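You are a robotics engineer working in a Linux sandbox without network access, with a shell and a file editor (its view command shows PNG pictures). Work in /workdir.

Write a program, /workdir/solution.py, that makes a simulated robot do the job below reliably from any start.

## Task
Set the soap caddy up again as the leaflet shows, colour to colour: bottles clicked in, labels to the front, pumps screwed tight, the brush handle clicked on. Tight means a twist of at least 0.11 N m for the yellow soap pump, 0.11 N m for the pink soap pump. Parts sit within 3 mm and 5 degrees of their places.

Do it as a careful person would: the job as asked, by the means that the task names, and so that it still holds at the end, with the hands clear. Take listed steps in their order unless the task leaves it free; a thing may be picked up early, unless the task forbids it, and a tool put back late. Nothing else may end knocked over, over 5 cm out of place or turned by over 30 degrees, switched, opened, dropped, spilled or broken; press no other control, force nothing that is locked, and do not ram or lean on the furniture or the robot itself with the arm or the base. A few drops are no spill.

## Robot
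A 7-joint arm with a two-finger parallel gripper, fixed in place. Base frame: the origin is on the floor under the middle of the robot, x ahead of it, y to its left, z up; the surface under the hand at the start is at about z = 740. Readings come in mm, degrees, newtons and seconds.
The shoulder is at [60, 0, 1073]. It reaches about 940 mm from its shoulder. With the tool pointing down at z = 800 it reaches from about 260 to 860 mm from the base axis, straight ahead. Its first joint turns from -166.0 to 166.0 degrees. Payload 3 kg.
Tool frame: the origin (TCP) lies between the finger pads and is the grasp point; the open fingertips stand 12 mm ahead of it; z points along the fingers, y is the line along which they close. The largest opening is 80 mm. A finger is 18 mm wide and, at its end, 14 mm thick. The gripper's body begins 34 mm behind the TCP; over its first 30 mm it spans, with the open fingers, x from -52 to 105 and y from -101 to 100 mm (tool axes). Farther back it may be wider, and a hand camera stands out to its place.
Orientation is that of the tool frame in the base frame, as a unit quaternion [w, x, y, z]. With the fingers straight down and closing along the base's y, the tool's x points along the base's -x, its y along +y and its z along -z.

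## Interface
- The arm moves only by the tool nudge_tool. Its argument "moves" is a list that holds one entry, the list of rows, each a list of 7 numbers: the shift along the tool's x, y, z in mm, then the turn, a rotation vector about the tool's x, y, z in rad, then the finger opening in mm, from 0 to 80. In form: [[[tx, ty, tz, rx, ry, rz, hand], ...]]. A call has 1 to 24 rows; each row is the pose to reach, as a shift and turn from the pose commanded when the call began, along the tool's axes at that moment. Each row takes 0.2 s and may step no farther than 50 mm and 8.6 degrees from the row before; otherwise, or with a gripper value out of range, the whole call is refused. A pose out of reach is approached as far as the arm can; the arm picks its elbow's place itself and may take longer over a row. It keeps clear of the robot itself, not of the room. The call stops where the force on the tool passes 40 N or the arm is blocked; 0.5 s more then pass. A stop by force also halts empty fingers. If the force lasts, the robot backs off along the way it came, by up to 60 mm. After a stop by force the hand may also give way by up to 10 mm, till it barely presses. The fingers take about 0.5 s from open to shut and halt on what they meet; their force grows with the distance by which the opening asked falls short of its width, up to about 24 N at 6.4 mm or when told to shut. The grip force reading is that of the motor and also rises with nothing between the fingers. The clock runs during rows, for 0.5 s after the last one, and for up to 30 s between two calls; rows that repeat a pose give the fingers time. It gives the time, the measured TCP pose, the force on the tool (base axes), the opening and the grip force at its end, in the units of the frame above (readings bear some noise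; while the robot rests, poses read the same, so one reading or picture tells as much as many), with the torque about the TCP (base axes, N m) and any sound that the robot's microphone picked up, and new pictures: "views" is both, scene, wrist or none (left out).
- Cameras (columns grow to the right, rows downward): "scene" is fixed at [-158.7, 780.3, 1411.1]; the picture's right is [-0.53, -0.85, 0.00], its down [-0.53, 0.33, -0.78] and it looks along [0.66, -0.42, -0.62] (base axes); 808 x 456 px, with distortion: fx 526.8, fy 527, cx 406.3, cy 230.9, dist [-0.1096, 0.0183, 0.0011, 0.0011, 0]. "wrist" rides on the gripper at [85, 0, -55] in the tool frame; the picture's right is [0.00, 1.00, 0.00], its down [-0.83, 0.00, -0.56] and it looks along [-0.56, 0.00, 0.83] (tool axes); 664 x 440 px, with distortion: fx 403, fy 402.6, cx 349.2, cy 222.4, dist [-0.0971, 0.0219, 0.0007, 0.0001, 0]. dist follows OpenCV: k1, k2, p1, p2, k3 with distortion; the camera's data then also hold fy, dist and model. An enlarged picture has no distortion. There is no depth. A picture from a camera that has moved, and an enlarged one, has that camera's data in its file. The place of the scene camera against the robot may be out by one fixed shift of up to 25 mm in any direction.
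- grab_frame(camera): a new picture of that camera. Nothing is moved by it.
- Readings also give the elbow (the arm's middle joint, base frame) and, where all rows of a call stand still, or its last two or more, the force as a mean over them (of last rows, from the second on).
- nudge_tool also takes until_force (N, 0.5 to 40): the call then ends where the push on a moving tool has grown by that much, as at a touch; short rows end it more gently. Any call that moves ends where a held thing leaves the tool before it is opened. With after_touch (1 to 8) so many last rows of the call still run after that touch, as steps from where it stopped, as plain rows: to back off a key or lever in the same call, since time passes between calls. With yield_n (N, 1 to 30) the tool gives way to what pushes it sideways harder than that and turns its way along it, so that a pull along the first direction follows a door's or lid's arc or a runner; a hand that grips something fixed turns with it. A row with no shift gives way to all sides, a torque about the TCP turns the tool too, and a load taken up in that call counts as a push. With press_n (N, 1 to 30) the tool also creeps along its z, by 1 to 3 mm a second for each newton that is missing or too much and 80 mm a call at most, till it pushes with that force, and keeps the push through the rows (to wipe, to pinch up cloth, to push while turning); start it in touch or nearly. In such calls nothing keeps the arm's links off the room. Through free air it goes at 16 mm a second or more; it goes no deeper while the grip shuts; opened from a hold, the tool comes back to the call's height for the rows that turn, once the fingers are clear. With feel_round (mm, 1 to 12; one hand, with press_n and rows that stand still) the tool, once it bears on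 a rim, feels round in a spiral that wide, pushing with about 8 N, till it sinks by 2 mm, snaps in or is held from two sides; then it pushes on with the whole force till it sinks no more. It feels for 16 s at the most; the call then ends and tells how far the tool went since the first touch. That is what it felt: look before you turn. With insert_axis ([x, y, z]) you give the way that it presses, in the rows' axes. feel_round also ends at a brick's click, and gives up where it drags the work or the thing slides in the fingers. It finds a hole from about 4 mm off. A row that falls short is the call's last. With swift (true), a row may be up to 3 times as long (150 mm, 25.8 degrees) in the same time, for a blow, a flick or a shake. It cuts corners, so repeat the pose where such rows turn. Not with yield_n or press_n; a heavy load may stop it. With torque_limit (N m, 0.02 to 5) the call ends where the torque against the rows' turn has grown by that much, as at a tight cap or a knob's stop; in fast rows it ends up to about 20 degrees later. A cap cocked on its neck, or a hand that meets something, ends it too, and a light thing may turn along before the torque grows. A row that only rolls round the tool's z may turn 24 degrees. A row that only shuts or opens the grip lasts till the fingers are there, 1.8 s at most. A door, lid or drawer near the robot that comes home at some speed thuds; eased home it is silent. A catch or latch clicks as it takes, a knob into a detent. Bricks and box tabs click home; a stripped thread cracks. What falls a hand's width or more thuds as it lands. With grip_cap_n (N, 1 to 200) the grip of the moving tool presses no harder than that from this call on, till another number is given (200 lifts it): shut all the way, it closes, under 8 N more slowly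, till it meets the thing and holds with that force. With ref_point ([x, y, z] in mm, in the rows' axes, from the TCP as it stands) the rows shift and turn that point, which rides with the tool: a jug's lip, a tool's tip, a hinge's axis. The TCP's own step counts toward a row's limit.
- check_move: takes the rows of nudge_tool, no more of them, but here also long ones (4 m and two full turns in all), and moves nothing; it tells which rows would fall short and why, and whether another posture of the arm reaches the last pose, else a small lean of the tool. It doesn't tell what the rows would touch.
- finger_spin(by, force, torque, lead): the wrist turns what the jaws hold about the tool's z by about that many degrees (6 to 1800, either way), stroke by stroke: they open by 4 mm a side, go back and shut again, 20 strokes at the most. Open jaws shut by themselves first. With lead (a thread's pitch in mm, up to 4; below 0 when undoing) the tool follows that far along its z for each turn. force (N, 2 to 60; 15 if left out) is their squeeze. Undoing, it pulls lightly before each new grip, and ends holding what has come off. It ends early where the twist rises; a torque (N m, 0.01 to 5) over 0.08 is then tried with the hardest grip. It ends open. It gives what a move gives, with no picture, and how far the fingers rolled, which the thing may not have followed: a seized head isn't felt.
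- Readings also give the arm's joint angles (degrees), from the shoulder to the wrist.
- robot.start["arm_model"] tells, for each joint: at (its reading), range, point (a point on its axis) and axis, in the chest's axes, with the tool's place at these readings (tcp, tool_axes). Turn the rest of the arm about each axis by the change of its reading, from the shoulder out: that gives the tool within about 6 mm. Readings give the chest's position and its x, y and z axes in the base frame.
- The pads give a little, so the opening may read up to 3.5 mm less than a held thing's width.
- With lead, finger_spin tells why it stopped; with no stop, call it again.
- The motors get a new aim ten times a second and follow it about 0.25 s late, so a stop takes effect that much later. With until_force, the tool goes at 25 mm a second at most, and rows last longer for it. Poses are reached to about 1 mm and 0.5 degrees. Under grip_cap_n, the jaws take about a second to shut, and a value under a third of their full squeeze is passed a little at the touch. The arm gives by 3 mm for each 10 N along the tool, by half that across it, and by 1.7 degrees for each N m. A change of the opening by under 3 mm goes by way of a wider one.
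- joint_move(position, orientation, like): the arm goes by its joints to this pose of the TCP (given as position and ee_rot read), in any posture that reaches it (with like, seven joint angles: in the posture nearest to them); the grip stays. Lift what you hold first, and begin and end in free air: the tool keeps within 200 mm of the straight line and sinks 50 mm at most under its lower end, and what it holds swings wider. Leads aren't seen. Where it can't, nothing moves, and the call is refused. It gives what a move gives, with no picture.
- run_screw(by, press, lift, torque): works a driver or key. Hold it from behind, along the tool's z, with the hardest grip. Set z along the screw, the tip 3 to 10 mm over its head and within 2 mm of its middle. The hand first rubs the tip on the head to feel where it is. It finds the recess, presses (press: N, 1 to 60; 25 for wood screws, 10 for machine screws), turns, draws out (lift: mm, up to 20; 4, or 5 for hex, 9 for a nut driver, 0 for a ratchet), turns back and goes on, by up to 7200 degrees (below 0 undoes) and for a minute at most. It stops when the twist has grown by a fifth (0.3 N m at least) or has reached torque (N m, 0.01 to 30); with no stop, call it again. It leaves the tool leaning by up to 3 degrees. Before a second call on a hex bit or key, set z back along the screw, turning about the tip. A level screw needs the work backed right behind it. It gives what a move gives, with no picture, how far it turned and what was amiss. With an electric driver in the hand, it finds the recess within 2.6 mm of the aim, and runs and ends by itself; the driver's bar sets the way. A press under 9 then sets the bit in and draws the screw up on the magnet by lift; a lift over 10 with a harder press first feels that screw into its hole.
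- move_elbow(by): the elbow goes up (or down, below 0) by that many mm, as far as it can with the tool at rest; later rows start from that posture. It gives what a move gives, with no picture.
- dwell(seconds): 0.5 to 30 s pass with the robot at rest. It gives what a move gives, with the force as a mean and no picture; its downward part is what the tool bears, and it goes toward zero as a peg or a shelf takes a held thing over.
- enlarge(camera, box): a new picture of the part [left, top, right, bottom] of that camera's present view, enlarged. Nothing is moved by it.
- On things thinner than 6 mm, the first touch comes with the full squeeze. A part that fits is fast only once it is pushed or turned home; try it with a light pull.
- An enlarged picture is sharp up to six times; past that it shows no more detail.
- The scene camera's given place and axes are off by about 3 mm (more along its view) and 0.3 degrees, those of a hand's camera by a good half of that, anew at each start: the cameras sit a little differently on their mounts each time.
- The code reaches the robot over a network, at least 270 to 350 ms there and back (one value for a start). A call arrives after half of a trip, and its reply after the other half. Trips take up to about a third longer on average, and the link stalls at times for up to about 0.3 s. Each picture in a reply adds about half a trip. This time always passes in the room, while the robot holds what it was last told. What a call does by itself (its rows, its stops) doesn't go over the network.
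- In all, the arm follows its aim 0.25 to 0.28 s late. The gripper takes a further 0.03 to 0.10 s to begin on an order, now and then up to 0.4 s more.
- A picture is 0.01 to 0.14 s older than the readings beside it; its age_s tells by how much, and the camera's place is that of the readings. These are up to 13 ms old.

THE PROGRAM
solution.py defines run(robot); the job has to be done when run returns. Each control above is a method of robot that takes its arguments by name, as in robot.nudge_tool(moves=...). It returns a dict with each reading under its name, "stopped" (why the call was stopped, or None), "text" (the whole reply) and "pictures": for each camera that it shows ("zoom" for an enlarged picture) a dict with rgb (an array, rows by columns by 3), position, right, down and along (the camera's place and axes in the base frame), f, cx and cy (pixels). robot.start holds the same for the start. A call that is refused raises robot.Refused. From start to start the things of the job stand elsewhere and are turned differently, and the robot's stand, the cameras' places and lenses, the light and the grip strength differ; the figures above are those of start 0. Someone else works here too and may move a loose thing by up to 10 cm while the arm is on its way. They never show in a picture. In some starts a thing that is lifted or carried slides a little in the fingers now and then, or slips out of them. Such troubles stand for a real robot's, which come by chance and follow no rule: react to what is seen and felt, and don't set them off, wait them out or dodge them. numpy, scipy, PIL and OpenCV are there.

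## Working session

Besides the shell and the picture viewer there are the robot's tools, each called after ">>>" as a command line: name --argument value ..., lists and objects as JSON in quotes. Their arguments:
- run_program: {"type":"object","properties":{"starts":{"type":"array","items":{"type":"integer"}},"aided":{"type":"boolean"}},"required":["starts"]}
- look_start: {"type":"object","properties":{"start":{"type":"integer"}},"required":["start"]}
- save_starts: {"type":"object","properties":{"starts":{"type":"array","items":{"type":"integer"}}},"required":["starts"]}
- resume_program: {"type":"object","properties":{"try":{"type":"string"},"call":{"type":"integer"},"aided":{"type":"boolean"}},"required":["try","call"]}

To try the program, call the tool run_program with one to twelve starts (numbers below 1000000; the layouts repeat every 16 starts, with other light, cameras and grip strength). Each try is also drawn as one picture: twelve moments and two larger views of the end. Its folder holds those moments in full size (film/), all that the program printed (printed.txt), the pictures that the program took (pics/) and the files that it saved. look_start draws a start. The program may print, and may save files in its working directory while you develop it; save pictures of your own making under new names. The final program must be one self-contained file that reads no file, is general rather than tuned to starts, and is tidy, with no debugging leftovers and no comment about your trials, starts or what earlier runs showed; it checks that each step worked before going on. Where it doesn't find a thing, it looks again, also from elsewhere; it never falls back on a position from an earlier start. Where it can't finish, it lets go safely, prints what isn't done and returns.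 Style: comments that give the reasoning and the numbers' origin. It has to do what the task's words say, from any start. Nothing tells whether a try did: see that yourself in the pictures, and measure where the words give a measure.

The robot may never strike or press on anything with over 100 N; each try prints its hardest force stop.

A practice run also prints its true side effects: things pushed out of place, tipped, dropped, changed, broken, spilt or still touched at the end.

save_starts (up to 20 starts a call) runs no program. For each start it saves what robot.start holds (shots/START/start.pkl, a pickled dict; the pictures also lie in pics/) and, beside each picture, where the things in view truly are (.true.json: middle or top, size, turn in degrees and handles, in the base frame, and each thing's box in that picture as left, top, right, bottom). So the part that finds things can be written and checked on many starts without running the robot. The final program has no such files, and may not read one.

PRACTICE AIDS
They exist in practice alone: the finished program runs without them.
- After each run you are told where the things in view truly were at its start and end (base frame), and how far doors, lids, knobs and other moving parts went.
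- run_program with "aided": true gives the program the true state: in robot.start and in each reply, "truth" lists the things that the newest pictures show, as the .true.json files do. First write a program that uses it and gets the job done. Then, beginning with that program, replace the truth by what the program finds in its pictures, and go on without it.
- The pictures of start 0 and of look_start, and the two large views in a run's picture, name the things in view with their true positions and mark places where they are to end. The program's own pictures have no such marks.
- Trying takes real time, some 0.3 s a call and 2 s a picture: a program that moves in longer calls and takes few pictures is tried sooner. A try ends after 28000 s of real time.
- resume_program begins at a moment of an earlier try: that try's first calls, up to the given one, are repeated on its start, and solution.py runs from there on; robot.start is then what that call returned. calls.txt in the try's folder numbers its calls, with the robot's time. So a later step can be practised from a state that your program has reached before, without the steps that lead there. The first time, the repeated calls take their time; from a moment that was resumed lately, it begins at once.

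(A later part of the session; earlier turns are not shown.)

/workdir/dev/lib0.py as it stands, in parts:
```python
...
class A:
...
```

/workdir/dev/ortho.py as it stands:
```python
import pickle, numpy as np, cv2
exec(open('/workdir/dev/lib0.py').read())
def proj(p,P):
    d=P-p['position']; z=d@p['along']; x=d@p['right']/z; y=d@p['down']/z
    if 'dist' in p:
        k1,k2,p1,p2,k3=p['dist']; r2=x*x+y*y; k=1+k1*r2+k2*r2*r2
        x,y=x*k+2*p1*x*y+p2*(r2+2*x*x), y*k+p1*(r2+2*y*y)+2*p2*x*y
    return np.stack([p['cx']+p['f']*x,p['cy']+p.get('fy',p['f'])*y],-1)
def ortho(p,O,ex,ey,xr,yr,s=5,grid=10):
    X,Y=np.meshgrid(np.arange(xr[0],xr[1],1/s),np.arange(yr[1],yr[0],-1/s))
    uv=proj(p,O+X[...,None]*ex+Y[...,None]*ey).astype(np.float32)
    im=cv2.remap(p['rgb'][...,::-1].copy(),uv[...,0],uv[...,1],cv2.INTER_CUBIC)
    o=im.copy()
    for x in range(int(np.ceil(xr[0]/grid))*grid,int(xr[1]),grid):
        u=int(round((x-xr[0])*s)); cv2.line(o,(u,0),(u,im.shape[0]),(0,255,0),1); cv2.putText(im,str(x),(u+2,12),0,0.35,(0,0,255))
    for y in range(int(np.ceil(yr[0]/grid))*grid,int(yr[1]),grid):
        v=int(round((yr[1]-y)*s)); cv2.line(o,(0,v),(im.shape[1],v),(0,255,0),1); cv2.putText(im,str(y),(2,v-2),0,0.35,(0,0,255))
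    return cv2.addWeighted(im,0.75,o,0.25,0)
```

```bash
cd /workdir/dev; python3 -c "
exec(open('ortho.py').read())
A_=pickle.load(open('../runs/005_start8/pics.pkl','rb'))
P=[p for p in A_ if p['kind']=='zoom']
rows=[]
for k in range(4):
    p=P[2*k]; T=p['pose']; ax=T[:3,1] if k%2==0 else T[:3,0]
    rows.append(ortho(p,T[:3,3],ax,-T[:3,2],(-140,140),(-30,200),s=3,grid=20))
cv2.imwrite('../tmp/a.png',np.vstack([np.hstack(rows[:2]),np.hstack(rows[2:])]))
rows=[]
for k in (0,1):
    p=P[2*k+1]; T=p['pose']; ax=T[:3,1] if k%2==0 else T[:3,0]
    rows.append(ortho(p,T[:3,3],ax,-T[:3,2],(-85,85),(-30,60),s=5,grid=10))
W=[cv2.resize(p['rgb'][...,::-1],(425,282)) for p in A_ if p['tag']=='fingers']
cv2.imwrite('../tmp/b.png',np.vstack([np.hstack(rows),np.hstack(W)]))
"
```

```text
(no output)
```

View /workdir/tmp/a.png

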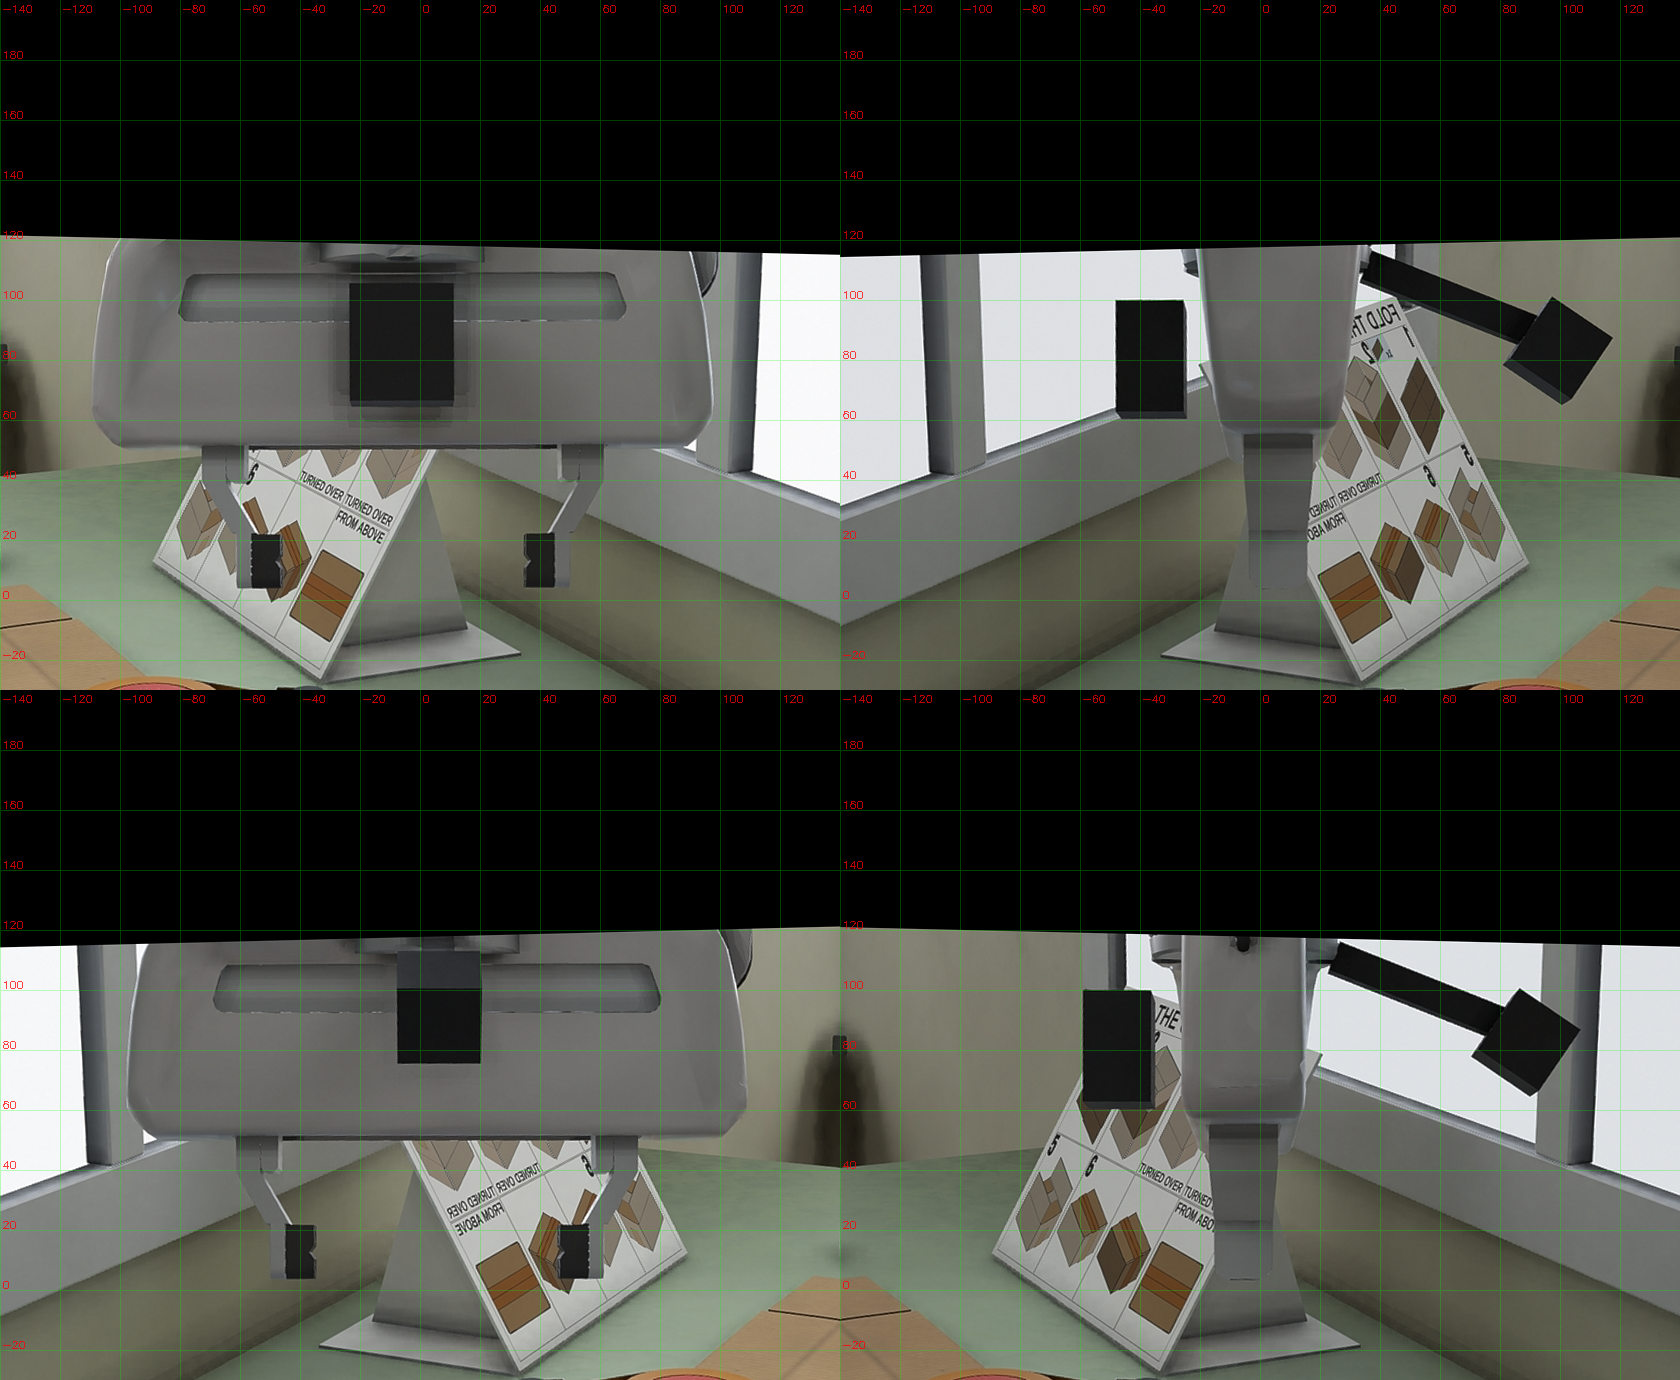

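View /workdir/tmp/b.png

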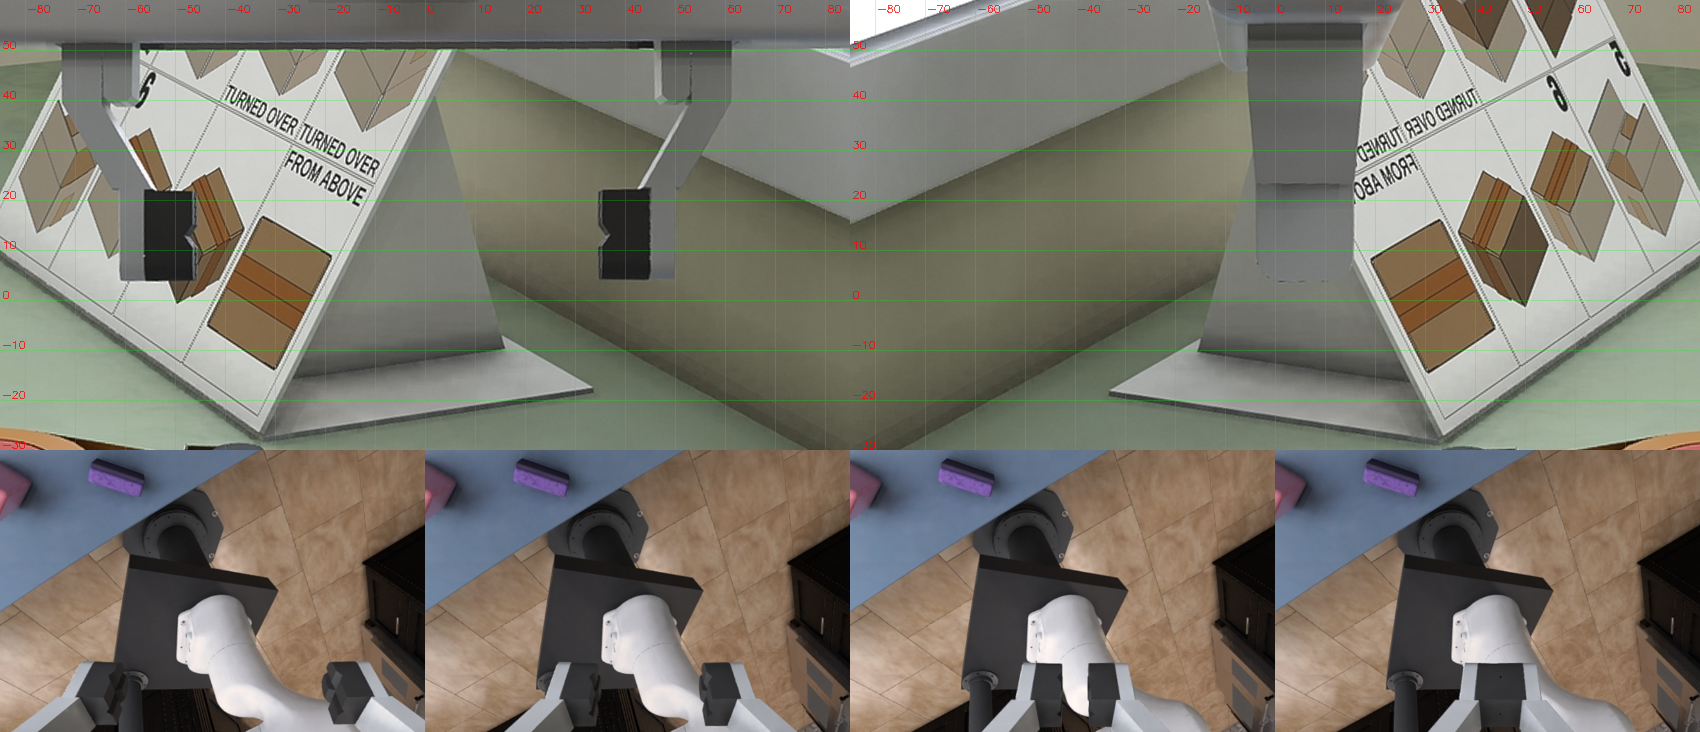

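```bash
cd /workdir/dev; cat > a_geom.py <<'EOF'
import itertools

import cv2
import numpy as np
from scipy.spatial import ConvexHull
from scipy.spatial.transform import Rotation

# ---------------------------------------------------------------------------
# Poses: 4 x 4 matrices, in mm and degrees
# ---------------------------------------------------------------------------

X, Y, Z = np.eye(3)
TABLE = 740.0


def shift(x=0.0, y=0.0, z=0.0):
    T = np.eye(4)
    T[:3, 3] = x, y, z
    return T


def turn(axis, degrees):
    T = np.eye(4)
    T[:3, :3] = Rotation.from_rotvec(unit(axis) * np.radians(degrees)).as_matrix()
    return T


def unit(v):
    v = np.asarray(v, float)
    return v / np.maximum(np.linalg.norm(v, axis=-1, keepdims=True), 1e-9)


def inverse(T):
    U = np.eye(4)
    U[:3, :3] = T[:3, :3].T
    U[:3, 3] = -T[:3, :3].T @ T[:3, 3]
    return U


def apply(T, points):
    return np.asarray(points, float) @ T[:3, :3].T + T[:3, 3]


def rotvec(T):
    return cv2.Rodrigues(np.ascontiguousarray(T[:3, :3]))[0].ravel() if np.trace(T[:3, :3]) > -0.9 \
        else Rotation.from_matrix(T[:3, :3]).as_rotvec()


def twisted(twist):
    """The pose made of a shift and a rotation vector (rad)."""
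    T = shift(*twist[:3])
    T[:3, :3] = cv2.Rodrigues(np.asarray(twist[3:], float))[0]
    return T


def gap(A, B):
    """How far two poses are apart: mm and degrees."""
    return np.linalg.norm(A[:3, 3] - B[:3, 3]), np.degrees(np.linalg.norm(rotvec(inverse(A) @ B)))


def blend(A, B, part):
    D = inverse(A) @ B
    return A @ twisted(np.r_[D[:3, 3], rotvec(D)] * part)


def heading(v):
    return np.degrees(np.arctan2(v[1], v[0]))


def angle(u, v):
    return np.degrees(np.arccos(np.clip(unit(u) @ unit(v), -1, 1)))


def wrap(degrees):
    return (degrees + 180) % 360 - 180


def about(point, T):
    """The turn T, made about a point."""
    return shift(*point) @ T @ shift(*-np.asarray(point, float))


def swing(u, v):
    """The smallest turn that takes direction u into v."""
    axis = np.cross(u, v)
    if np.linalg.norm(axis) < 1e-9:
        axis = np.cross(u, [0.6, 0.64, 0.48])
    return turn(axis, angle(u, v))


# ---------------------------------------------------------------------------
# Shapes: unions of convex pieces, used both for seeing and for keeping clear
# ---------------------------------------------------------------------------

def block(xs, ys, zs, rounding=0.0):
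    corners = np.array(list(itertools.product(xs, ys, zs)), float)
    if not rounding:
        return corners
    outward = np.sign(corners - corners.mean(0))
    octant = unit([p for p in itertools.product(range(4), repeat=3) if sum(p) == 3])
    return np.vstack([c + rounding * s * (octant - 1) for c, s in zip(corners, outward)])


def lathe(*profile, sides=24, at=(0, 0)):
    """A round piece from (radius, height) pairs."""
    a = np.arange(sides) * 2 * np.pi / sides
    return np.vstack([np.c_[at[0] + r * np.cos(a), at[1] + r * np.sin(a), np.full(sides, z)] for r, z in profile])


def rod(a, b, radius):
    a, b = np.asarray(a, float), np.asarray(b, float)
    return apply(shift(*a) @ swing(Z, unit(b - a)), lathe((radius, 0), (radius, np.linalg.norm(b - a)), sides=12))


def wall(outline, section):
    """The mitred pieces of a closed wall; the section holds (outward offset, height) pairs."""
    outline = np.asarray(outline, float)
    along = unit(np.roll(outline, -1, 0) - outline)
    out = np.c_[along[:, 1], -along[:, 0]]
    before = np.roll(out, 1, 0)
    mitre = (out + before) / (1 + (out * before).sum(1, keepdims=True))
    ribs = [np.array([[*(p + d * m), z] for d, z in section]) for p, m in zip(outline, mitre)]
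    return [np.vstack([ribs[i - 1], ribs[i]]) for i in range(len(ribs))]


def oblong(x, half_x, half_y):
    return [(x - half_x, -half_y), (x + half_x, -half_y), (x + half_x, half_y), (x - half_x, half_y)]


class Shape:
    """Built from (corner points, colour) pairs. Holds the faces' planes, points along the edges, and
    points spread over the skin."""

    def __init__(self, pieces, spacing=3.0):
        planes, edges, skin = [], [], []
        for k, (corners, colour) in enumerate(pieces):
            hull = ConvexHull(corners)
            _, first = np.unique(hull.equations.round(3), axis=0, return_index=True)
            planes.append(hull.equations[first])
            edges.append(self._edges(hull, spacing, k))
            skin.append(self._skin(hull, spacing * 1.3, k))
        self.colours = np.array([colour for _, colour in pieces])
        self.corners = np.vstack([corners for corners, _ in pieces])
        self.planes = np.vstack(planes).astype(np.float32)
        self.first = np.cumsum([0] + [len(p) for p in planes[:-1]])
        self.middle = (self.corners.min(0) + self.corners.max(0)) / 2
        self.radius = np.linalg.norm(self.corners - self.middle, axis=1).max()
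        skin = np.vstack(skin)
        skin = skin[self.distance(skin[:, :3] + 0.2 * skin[:, 3:6]) > 0]
        self.skin, self.skin_normal, self.skin_colour = skin[:, :3], skin[:, 3:6], self.colours[skin[:, 6].astype(int)]
        edges = np.vstack(edges)
        p, n0, n1 = edges[:, :3], edges[:, 6:9], edges[:, 9:12]
        # Where a neighbouring piece carries a face on, or buries the edge, there is no edge to see.
        past0, past1 = unit(n1 - n0 * (n0 * n1).sum(1)[:, None]), unit(n0 - n1 * (n0 * n1).sum(1)[:, None])
        seam = np.zeros(len(p), bool)
        for n, past in ((n0, past0), (n1, past1)):
            seam |= (self.distance(p + 0.3 * past - 0.1 * n) < 0) & (self.distance(p + 0.3 * past + 0.1 * n) > 0)
        keep = ~seam & (self.distance(p + 0.05 * unit(n0 + n1)) > -0.1)
        edges = edges[keep]
        self.edge, self.edge_along, self.edge_n0, self.edge_n1 = (edges[:, i:i + 3] for i in (0, 3, 6, 9))
        self.edge_length, self.edge_colour = edges[:, 12], self.colours[edges[:, 13].astype(int)]
        self.edge_sharp = (self.edge_n0 * self.edge_n1).sum(1) < np.cos(np.radians(52))

    @staticmethod
    def _edges(hull, spacing, k):
        rows = []
        normals = hull.equations[:, :3]
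        for i, (face, neighbours) in enumerate(zip(hull.simplices, hull.neighbors)):
            for corner, j in enumerate(neighbours):
                if j > i and normals[i] @ normals[j] < 0.9995:
                    a, b = hull.points[face[corner - 1]], hull.points[face[corner - 2]]
                    length = np.linalg.norm(b - a)
                    n = max(1, round(length / spacing))
                    rest = np.r_[(b - a) / length, normals[i], normals[j], length / n, k]
                    rows.append(np.c_[a + (np.arange(n)[:, None] + 0.5) / n * (b - a), np.tile(rest, (n, 1))])
        return np.vstack(rows)

    @staticmethod
    def _skin(hull, spacing, k):
        """Evenly scattered points (an additive low-discrepancy sequence) with their normals."""
        a, b, c = hull.points[hull.simplices].transpose(1, 0, 2)
        area = np.cumsum(np.linalg.norm(np.cross(b - a, c - a), axis=1) / 2)
        n = max(12, int(area[-1] / spacing ** 2))
        face = np.searchsorted(area, (np.arange(n) + 0.5) / n * area[-1])
        u, v = (np.arange(n)[:, None] * [0.754878, 0.569840] % 1).T[:, :, None]
        u = np.sqrt(u)
        return np.c_[a[face] + u * (b - a)[face] + u * v * (c - b)[face], hull.equations[face, :3], np.full(n, k)]

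    def heights(self, points):
        return points.astype(np.float32) @ self.planes[:, :3].T + self.planes[:, 3]

    def distance(self, points):
        """Signed distance of points (shape's frame) from the skin; somewhat too small off corners."""
        return np.concatenate([np.maximum.reduceat(self.heights(points[i:i + 4000]), self.first, axis=1).min(1)
                               for i in range(0, len(points), 4000)] or [np.zeros(0)])

    def hides(self, points, eye, grow=-0.15):
        """Whether the shape, grown by so many mm, stands between each point and the eye."""
        hidden = np.zeros(len(points), bool)
        rays = unit(points - eye)
        near = np.linalg.norm(np.cross(rays, self.middle - eye), axis=1) < self.radius + grow + 1
        if near.any():
            a, b = self.heights(points[near]) - grow, self.heights(eye[None]) - grow
            with np.errstate(divide='ignore', invalid='ignore'):
                cut = a / (a - b)
            enter = np.maximum.reduceat(np.where(a > 0, np.where(b > 0, 2, cut), 0), self.first, axis=1)
            leave = np.minimum.reduceat(np.where((b > 0) & (a <= 0), cut, 1), self.first, axis=1)
            hidden[near] = (enter < leave).any(1)
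        return hidden

    def outline(self, eye):
        """The edge points seen from the eye: their indices, and which of them are on a silhouette."""
        to_eye = unit(eye - self.edge)
        f0, f1 = (self.edge_n0 * to_eye).sum(1), (self.edge_n1 * to_eye).sum(1)
        rim = (f0 > 0) != (f1 > 0)
        seen = np.flatnonzero(rim | (self.edge_sharp & (f0 > 0.1) & (f1 > 0.1)))
        seen = seen[~self.hides(self.edge[seen] + 0.4 * to_eye[seen], eye)]
        return seen, rim[seen]
EOF
cat > shapes_dev.py <<'EOF'
def caddy(base=12.,sx=114.,so=34.,si=28.,top=40.,ch=3.,tx=-30.,thx=39.,thy=24.,tw=4.5,tt=20.,cx=51.,ci=22.,cw=4.,ct=32.,pad=22.,L=155.,W=50.):
    P=[(block((-L,L),(-W,W),(0,base),2),'white')]
    for s,c in ((-1,'yellow'),(1,'pink')):
        P+=[(q,'white') for q in wall(oblong(s*sx,si,si),[(0,base-1),(so-si,base-1),(so-si,top),(ch,top),(0,top-ch)])]
        P+=[(block((s*sx-pad,s*sx+pad),(-pad,pad),(base-1,base+0.3)),c)]
    P+=[(q,'white') for q in wall(oblong(tx,thx,thy),[(0,base-1),(tw,base-1),(tw,tt),(2,tt),(0,tt-2)])]
    P+=[(q,'white') for q in wall(lathe((ci,0),at=(cx,0))[:,:2],[(0,base-1),(cw,base-1),(cw,ct),(2,ct),(0,ct-2)])]
    return Shape(P)
def rack(t=3.,x=33.,y=18.,r=2.,h=44.,k=36.,xt=30.,yt=18.,L=38.,W=23.,h2=44.):
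    P=[(block((-L,L),(-W,W),(0,t)),'steel')]
    for s,hh in ((-1,h),(1,h2)):
        for e in (-1,1):
            P+=[(rod((e*x,s*y,t-1),(e*x,s*y,k),r),'steel'),(rod((e*x,s*y,k),(e*xt,s*yt,hh),r),'steel')]
        P+=[(rod((-xt,s*yt,hh),(xt,s*yt,hh),r),'steel')]
    return Shape(P)
def sponge(L=37.,y0=-13.5,y1=7.,y2=13.5,H=56.,r=4.,L2=37.,r2=2.):
    return Shape([(block((-L,L),(y0,y1),(0,H),r),'purple'),(block((-L2,L2),(y1,y2),(0,H),r2),'dark')])
def head(rb=20.5,rt=18.,z0=20.,R=21.,z1=32.,z2=36.,rs=4.,H=47.):
    return Shape([(lathe((rb,0),(rt,z0)),'bristle'),(lathe((R,z0),(R,z1),(8,z2),sides=32),'wood'),(lathe((rs,z2-1),(rs,H-1.5),(rs-1.5,H),sides=16),'steel')])
def bottle(w=27.,h=94.,r=4.,rn=12.,ri=9.5,H=112.,rc=15.,hc=98.,c='pink'):
    return Shape([(block((-w,w),(-w,w),(0,h),r),c),(lathe((rc,h-0.5),(rn,hc)),c)]+[(q,c) for q in wall(lathe((ri,0))[:,:2],[(0,h),(rn-ri,h),(rn-ri,H),(0,H)])])
EOF
cat > devfit.py <<'EOF'
exec(open('/workdir/dev/a_geom.py').read())
import pickle, inspect
np.set_printoptions(precision=2, suppress=True, linewidth=170)
from scipy.spatial import cKDTree
class V:
    def __init__(s,p):
        s.p=p; s.T=np.eye(4); s.T[:3,:3]=Rotation.from_matrix(np.c_[p['right'],p['down'],p['along']]).as_matrix(); s.T[:3,3]=p['position']
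        s.img=cv2.GaussianBlur(p['rgb'].astype(np.float32),(0,0),0.7); s.C=np.eye(4)
    def cam(s): return s.T@s.C
    def proj(s,P):
        p=s.p; d=apply(inverse(s.cam()),P); x=d[...,0]/d[...,2]; y=d[...,1]/d[...,2]
        if 'dist' in p:
            k1,k2,p1,p2,k3=p['dist']; r2=x*x+y*y; k=1+k1*r2+k2*r2*r2
            x,y=x*k+2*p1*x*y+p2*(r2+2*x*x), y*k+p1*(r2+2*y*y)+2*p2*x*y
        return np.stack([p['cx']+p['f']*x,p['cy']+p.get('fy',p['f'])*y],-1)
def samples(v,S,T):
    eye=v.cam()[:3,3]; i,rim=S.outline(apply(inverse(T),eye))
    P=apply(T,S.edge[i]); t=S.edge_along[i]@T[:3,:3].T; c=np.cross(unit(P-eye),t); m=unit(c)
    return P,m,S.edge_length[i]*np.linalg.norm(c,axis=1),rim
def detect(v,S,T,rng):
    P,m,w,rim=samples(v,S,T)
    uv=v.proj(P); H,W=v.img.shape[:2]; ok=(uv[:,0]>5)&(uv[:,0]<W-5)&(uv[:,1]>5)&(uv[:,1]<H-5)&(w>0.3)
    P,m,w=P[ok],m[ok],w[ok]
    d=np.linspace(-rng*2,rng*2,61); uv=v.proj(P[:,None]+d[None,:,None]*m[:,None]).astype(np.float32)
    pr=cv2.remap(v.img,uv[...,0],uv[...,1],cv2.INTER_CUBIC)
    g=np.linalg.norm(np.gradient(pr,axis=1),axis=2)/(d[1]-d[0])
    pk=np.zeros(g.shape,bool); pk[:,1:-1]=(g[:,1:-1]>=g[:,2:])&(g[:,1:-1]>g[:,:-2])
    s=pk*np.sqrt(g)*np.exp(-d**2/(2*rng**2)); k=s.argmax(1); gg=g[np.arange(len(k)),k]
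    ok=(gg>15)&(s.max(1)>0)
    return (P+d[k][:,None]*m)[ok],m[ok],(w*np.minimum(gg/60,1))[ok]
def draw(v,objs,scale=1):
    im=cv2.resize(v.p['rgb'][...,::-1].copy(),None,fx=scale,fy=scale)
    for S,T in objs:
        P,m,w,rim=samples(v,S,T)
        for (a,b),r in zip((v.proj(P)+.5)*scale-.5,rim): cv2.circle(im,(int(round(a*8)),int(round(b*8))),8,(0,0,255) if r else (0,255,0),-1,cv2.LINE_AA,3)
    return im
def tile(ims,cols,name,maxw=2000):
    h=max(i.shape[0] for i in ims); w=max(i.shape[1] for i in ims)
    ims=[np.pad(i,((0,h-i.shape[0]),(0,w-i.shape[1]),(0,0))) for i in ims]
    while len(ims)%cols: ims.append(np.zeros_like(ims[0]))
    m=np.vstack([np.hstack(ims[r:r+cols]) for r in range(0,len(ims),cols)])
    if m.shape[1]>maxw: m=cv2.resize(m,None,fx=maxw/m.shape[1],fy=maxw/m.shape[1],interpolation=cv2.INTER_AREA)
    cv2.imwrite('/workdir/tmp/'+name,m)
def shapefit(fn,views,T0,free,cal=False,dof=(0,1,5),rngs=(2,1.5,1,.7,.5,.4),init={},T_of=None):
    par={k:p.default for k,p in inspect.signature(fn).parameters.items()}; par.update(init)
    T=T0.copy(); C=views[0].C.copy()
    for it,rng in enumerate(rngs):
        fr=free if it>0 else []
        S=fn(**par); obs=[]
        for v in views:
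            Q,m,w=detect(v,S,T if T_of is None else T_of(v)@T,rng); obs.append((v.proj(Q),v.proj(Q+0.1*m),w,np.linalg.norm(Q-v.cam()[:3,3],axis=1)/v.p['f']))
        def res(S,T,C):
            out=[]
            for v,(q,q2,w,sc) in zip(views,obs):
                v.C=C; P,m,ww,_=samples(v,S,T if T_of is None else T_of(v)@T); u=v.proj(P); n=unit(v.proj(P+0.1*m)-u); nq=unit(q2-q)
                _,j=cKDTree(u).query(q,k=8)
                dd=q[:,None]-u[j]; dn=(dd*n[j]).sum(2); dt=np.abs(dd[...,0]*n[j][...,1]-dd[...,1]*n[j][...,0]); cs=(n[j]*nq[:,None]).sum(2)
                cost=np.abs(dn)+np.maximum(0,dt-2/sc[:,None])+100*(np.abs(cs)<0.9)
                k=cost.argmin(1); a=np.arange(len(k)); out.append(dn[a,k]*np.sign(cs[a,k])*sc)
            return np.concatenate(out)
        r0=res(S,T,C); J=[]
        for k in dof:
            e=np.zeros(6); e[k]=0.05 if k<3 else 0.001; J.append((res(S,T@twisted(e),C)-r0))
        if cal:
            for k in range(6):
                e=np.zeros(6); e[k]=0.05 if k<3 else 0.0003; J.append((res(S,T,C@twisted(e))-r0))
        for k in fr: J.append(res(fn(**dict(par,**{k:par[k]+0.05})),T,C)-r0)
        J=np.array(J).T; w=np.concatenate([o[2] for o in obs])*(np.abs(J).max(1)<0.3); x=np.zeros(J.shape[1])
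        for _ in range(8):
            r=r0+J@x; W=w/(1+(r/(0.4*rng))**2)**2
            x=-np.linalg.solve(J.T@(J*W[:,None])+1e-3*np.eye(len(x)),J.T@(W*r0))
        e=np.zeros(6)
        for i,k in enumerate(dof): e[k]=x[i]*(0.05 if k<3 else 0.001)
        T=T@twisted(e); x=x[len(dof):]
        if cal: C=C@twisted(x[:6]*np.r_[[.05]*3,[.0003]*3]); x=x[6:]
        for k,d in zip(fr,x): par[k]+=d*0.05
        for v in views: v.C=C
    print(fn.__name__,'median res',np.median(np.abs(r)).round(3),'pos',T[:3,3],'yaw',heading(T[:3,0]).round(2),'C',C[:3,3],np.degrees(rotvec(C)))
    print('   ',{k:round(float(par[k]),2) for k in free})
    return fn(**par),T,C
exec(open('/workdir/dev/shapes_dev.py').read())
EOF
cat > f1.py <<'EOF'
exec(open('/workdir/dev/devfit.py').read())
A_=pickle.load(open('../runs/004_start12/pics.pkl','rb'))
Zs=[p for p in A_ if p['kind']=='zoom']
vs=[V(p) for p in Zs if p['tag'].startswith('caddy')]
S,T,C=shapefit(caddy,vs,shift(556,387,740)@turn(Z,-87),'base sx so si tx thx thy tw tt cx ci cw ct pad'.split(),cal=True,dof=(0,1,5),rngs=(2,1.5,1,1,.7,.7,.5,.4))
pickle.dump(C,open('C12.pkl','wb'))
tile([draw(v,[(S,T)],1.5) for v in vs[1:5]],2,'a.png')
EOF
time python3 f1.py
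```

```text
caddy median res 0.077 pos [556.12 386.82 740.  ] yaw -86.57 C [1.17 1.98 0.06] [0.16 0.02 0.01]
    {'base': 13.8, 'sx': 112.98, 'so': 33.92, 'si': 28.05, 'tx': -31.01, 'thx': 38.96, 'thy': 22.97, 'tw': 5.01, 'tt': 21.63, 'cx': 50.03, 'ci': 22.22, 'cw': 4.09, 'ct': 33.75, 'pad': 22.0}
real	0m27.634s
user	0m50.185s
sys	0m3.562s
```

View /workdir/tmp/a.png

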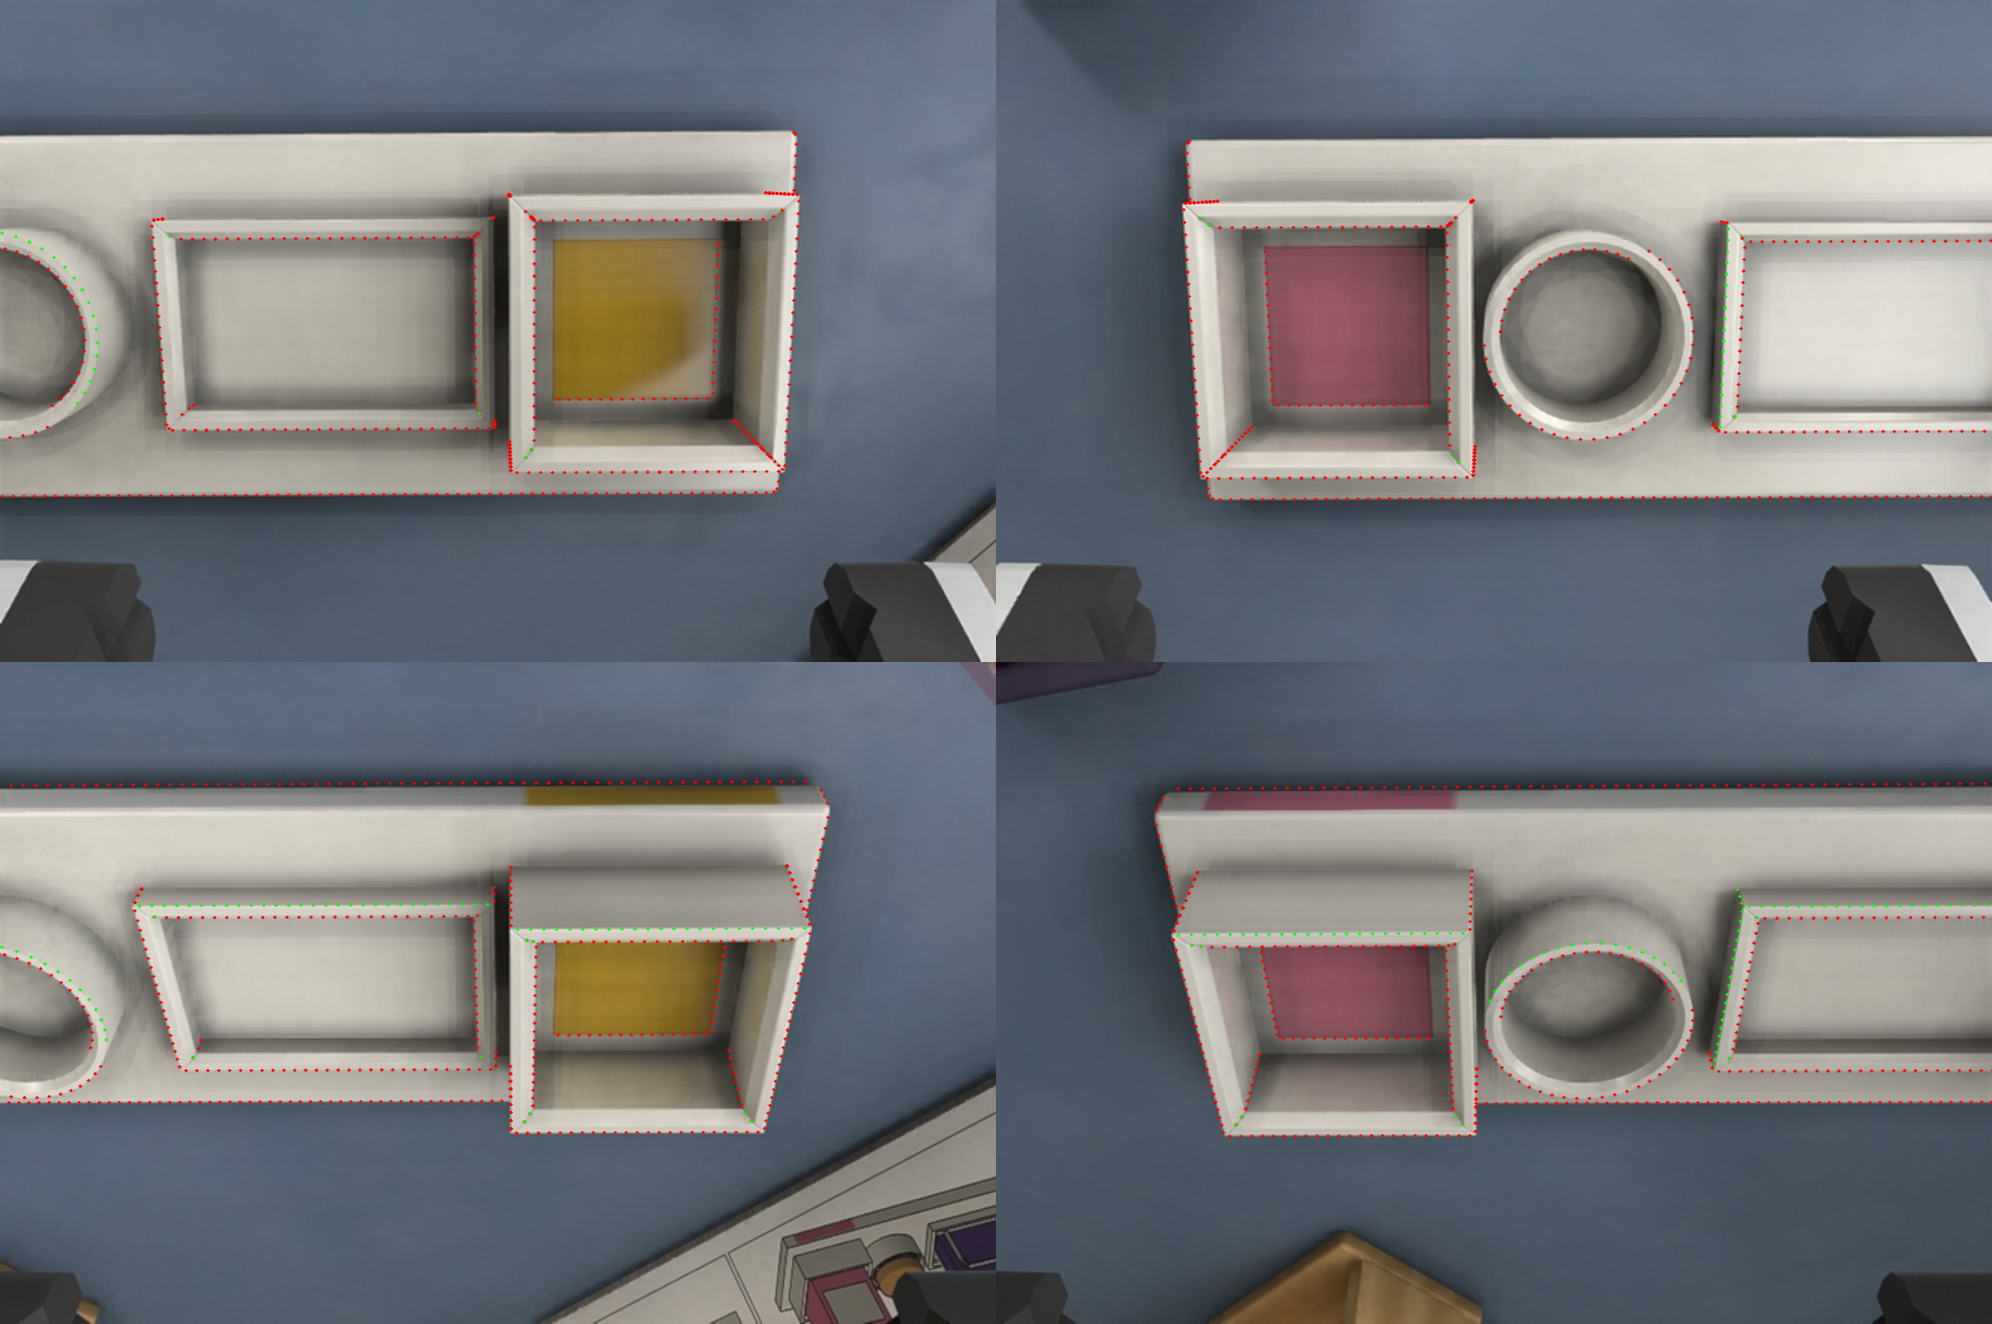

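```bash
cd /workdir/dev; python3 - <<'EOF'
s=open('a_geom.py').read()
old=s[s.index("        # Where a neighbouring piece carries"):s.index("        edges = edges[keep]")]
new='''        # Where another piece carries a face on, or buries the edge, there is no edge to see.

        def in_other(points, depth=0.0):
            inside = np.maximum.reduceat(self.heights(points), self.first, axis=1) < -depth
            inside[np.arange(len(points)), edges[:, 13].astype(int)] = False
            return inside.any(1)

        keep = ~in_other(p, 0.1)
        for n, other in ((n0, n1), (n1, n0)):
            past = p + 0.3 * unit(other - n * (n * other).sum(1)[:, None])
            keep &= ~in_other(past - 0.1 * n) | in_other(past + 0.1 * n)
'''
s=s.replace(old,new).replace("(self.edge_sharp & (f0 > 0.1) & (f1 > 0.1))","(self.edge_sharp & (f0 > 0))")
open('a_geom.py','w').write(s)
EOF
cat > shapes_dev.py <<'EOF'
def caddy(base=14.,sx=113.,so=34.,si=28.,top=40.,ch=3.,tx=-31.,thx=39.,thy=23.,tw=5.,tt=22.,cx=50.,ci=22.2,cw=4.,ct=34.,pad=22.,L=155.,W=50.,z0=2.,r=2.,ch2=2.):
    P=[(block((-L,L),(-W,W),(z0,base),r),'white')]
    for s,c in ((-1,'yellow'),(1,'pink')):
        P+=[(q,'white') for q in wall(oblong(s*sx,si,si),[(0,base-1),(so-si,base-1),(so-si,top),(ch,top),(0,top-ch)])]
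        P+=[(block((s*sx-pad,s*sx+pad),(-pad,pad),(base-1,base+0.3)),c)]
    P+=[(q,'white') for q in wall(oblong(tx,thx,thy),[(0,base-1),(tw,base-1),(tw,tt),(ch2,tt),(0,tt-ch2)])]
    P+=[(q,'white') for q in wall(lathe((ci,0),at=(cx,0))[:,:2],[(0,base-1),(cw,base-1),(cw,ct),(2,ct),(0,ct-2)])]
    return Shape(P)
def rack(t=3.,x=33.,y=18.,r=2.,h=44.,k=36.,xt=32.,yt=21.,L=38.,W=22.,h2=44.,rr=1.):
    P=[(block((-L,L),(-W,W),(0,t),rr),'steel')]
    for s,hh in ((-1,h),(1,h2)):
        for e in (-1,1):
            P+=[(rod((e*x,s*y,t-1),(e*x,s*y,k),r),'steel'),(rod((e*x,s*y,k),(e*xt,s*yt,hh),r),'steel')]
        P+=[(rod((-xt,s*yt,hh),(xt,s*yt,hh),r),'steel')]
    return Shape(P)
def sponge(L=37.,y0=-13.5,y1=7.,y2=13.5,H=56.,r=4.,L2=37.,r2=2.,H2=56.):
    return Shape([(block((-L,L),(y0,y1),(0,H),r),'purple'),(block((-L2,L2),(y1,y2),(0,H2),r2),'dark')])
def head(rb=20.5,rt=18.,z0=20.,R=21.,z1=32.,z2=36.,rs=4.,H=47.,R0=21.):
    return Shape([(lathe((rb,0),(rt,z0)),'bristle'),(lathe((R0,z0),(R,z1),(8,z2),sides=32),'wood'),(lathe((rs,z2-1),(rs,H-1.5),(rs-1.5,H),sides=16),'steel')])
def bottle(w=27.,h=94.,r=4.,rn=12.,ri=9.5,H=112.,rc=15.,hc=98.,c='pink',w2=27.):
    return Shape([(block((-w,w),(-w2,w2),(0,h),r),c),(lathe((rc,h-0.5),(rn,hc)),c),(lathe((rn,h),(rn,H)),c),(lathe((ri,H-1),(ri,H+0.2)),'dark')])
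EOF
cat > f2.py <<'EOF'
exec(open('/workdir/dev/devfit.py').read())
A_=pickle.load(open('../runs/004_start12/pics.pkl','rb'))
Zs=[p for p in A_ if p['kind']=='zoom']
vs=[V(p) for p in Zs if p['tag'].startswith('caddy')]
S,T,C=shapefit(caddy,vs,shift(556,387,740)@turn(Z,-86.6),'base so si thx thy tw tt ci cw ct z0 r ch ch2'.split(),cal=True,dof=(0,1,5),rngs=(2,1.5,1,.7,.5,.4))
pickle.dump(C,open('C12.pkl','wb'))
ims=[]
for fn,tag,pos,yaw,free in [(rack,'sponge rack',(289,603),130,'t x y r h k xt yt L W h2'),(sponge,'scouring',(459,211),-76,'L y1 y2 H r L2 r2 H2'),(head,'brush head',(235,478),141,'rb rt z0 R R0 z1 rs H'),(bottle,'hand soap',(409,541),-51,'w w2 h r rn ri H rc hc')]:
    vs=[V(p) for p in Zs if p['tag'].startswith(tag)]
    for v in vs: v.C=C
    S,T,_=shapefit(fn,vs,shift(*pos,740)@turn(Z,yaw),free.split(),dof=(0,1) if fn is head else (0,1,5),rngs=(1.5,1.5,1,1,.7,.7,.5,.4,.4))
    ims+=[draw(v,[(S,T)]) for v in vs]
tile(ims,3,'a.png')
EOF
export OMP_NUM_THREADS=1 OPENBLAS_NUM_THREADS=1; time python3 f2.py
```

```text
caddy median res 0.074 pos [556.1  386.75 740.  ] yaw -86.59 C [ 1.25  2.17 -0.14] [ 0.21 -0.01  0.01]
    {'base': 13.64, 'so': 34.0, 'si': 27.97, 'thx': 38.91, 'thy': 22.9, 'tw': 5.1, 'tt': 21.61, 'ci': 22.19, 'cw': 4.15, 'ct': 33.77, 'z0': 1.86, 'r': 1.73, 'ch': 3.31, 'ch2': 2.04}
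rack median res 0.073 pos [288.6  603.71 740.  ] yaw 129.46 C [ 1.25  2.17 -0.14] [ 0.21 -0.01  0.01]
    {'t': 3.19, 'x': 33.04, 'y': 17.54, 'r': 1.45, 'h': 44.62, 'k': 35.97, 'xt': 32.37, 'yt': 20.55, 'L': 37.29, 'W': 21.02, 'h2': 43.64}
sponge median res 0.081 pos [458.35 211.32 740.  ] yaw -76.49 C [ 1.25  2.17 -0.14] [ 0.21 -0.01  0.01]
    {'L': 36.86, 'y1': 6.61, 'y2': 13.71, 'H': 55.81, 'r': 3.45, 'L2': 36.95, 'r2': 2.4, 'H2': 55.76}
head median res 0.065 pos [234.4  478.09 740.  ] yaw 141.0 C [ 1.25  2.17 -0.14] [ 0.21 -0.01  0.01]
    {'rb': 20.72, 'rt': 17.44, 'z0': 19.81, 'R': 20.91, 'R0': 21.16, 'z1': 30.38, 'rs': 4.51, 'H': 46.12}
bottle median res 0.1 pos [409.11 540.78 740.  ] yaw -51.25 C [ 1.25  2.17 -0.14] [ 0.21 -0.01  0.01]
    {'w': 27.0, 'w2': 27.04, 'h': 93.38, 'r': 5.36, 'rn': 12.32, 'ri': 10.16, 'H': 111.76, 'rc': 15.18, 'hc': 99.4}
real	0m36.386s
user	0m34.190s
sys	0m2.127s
```

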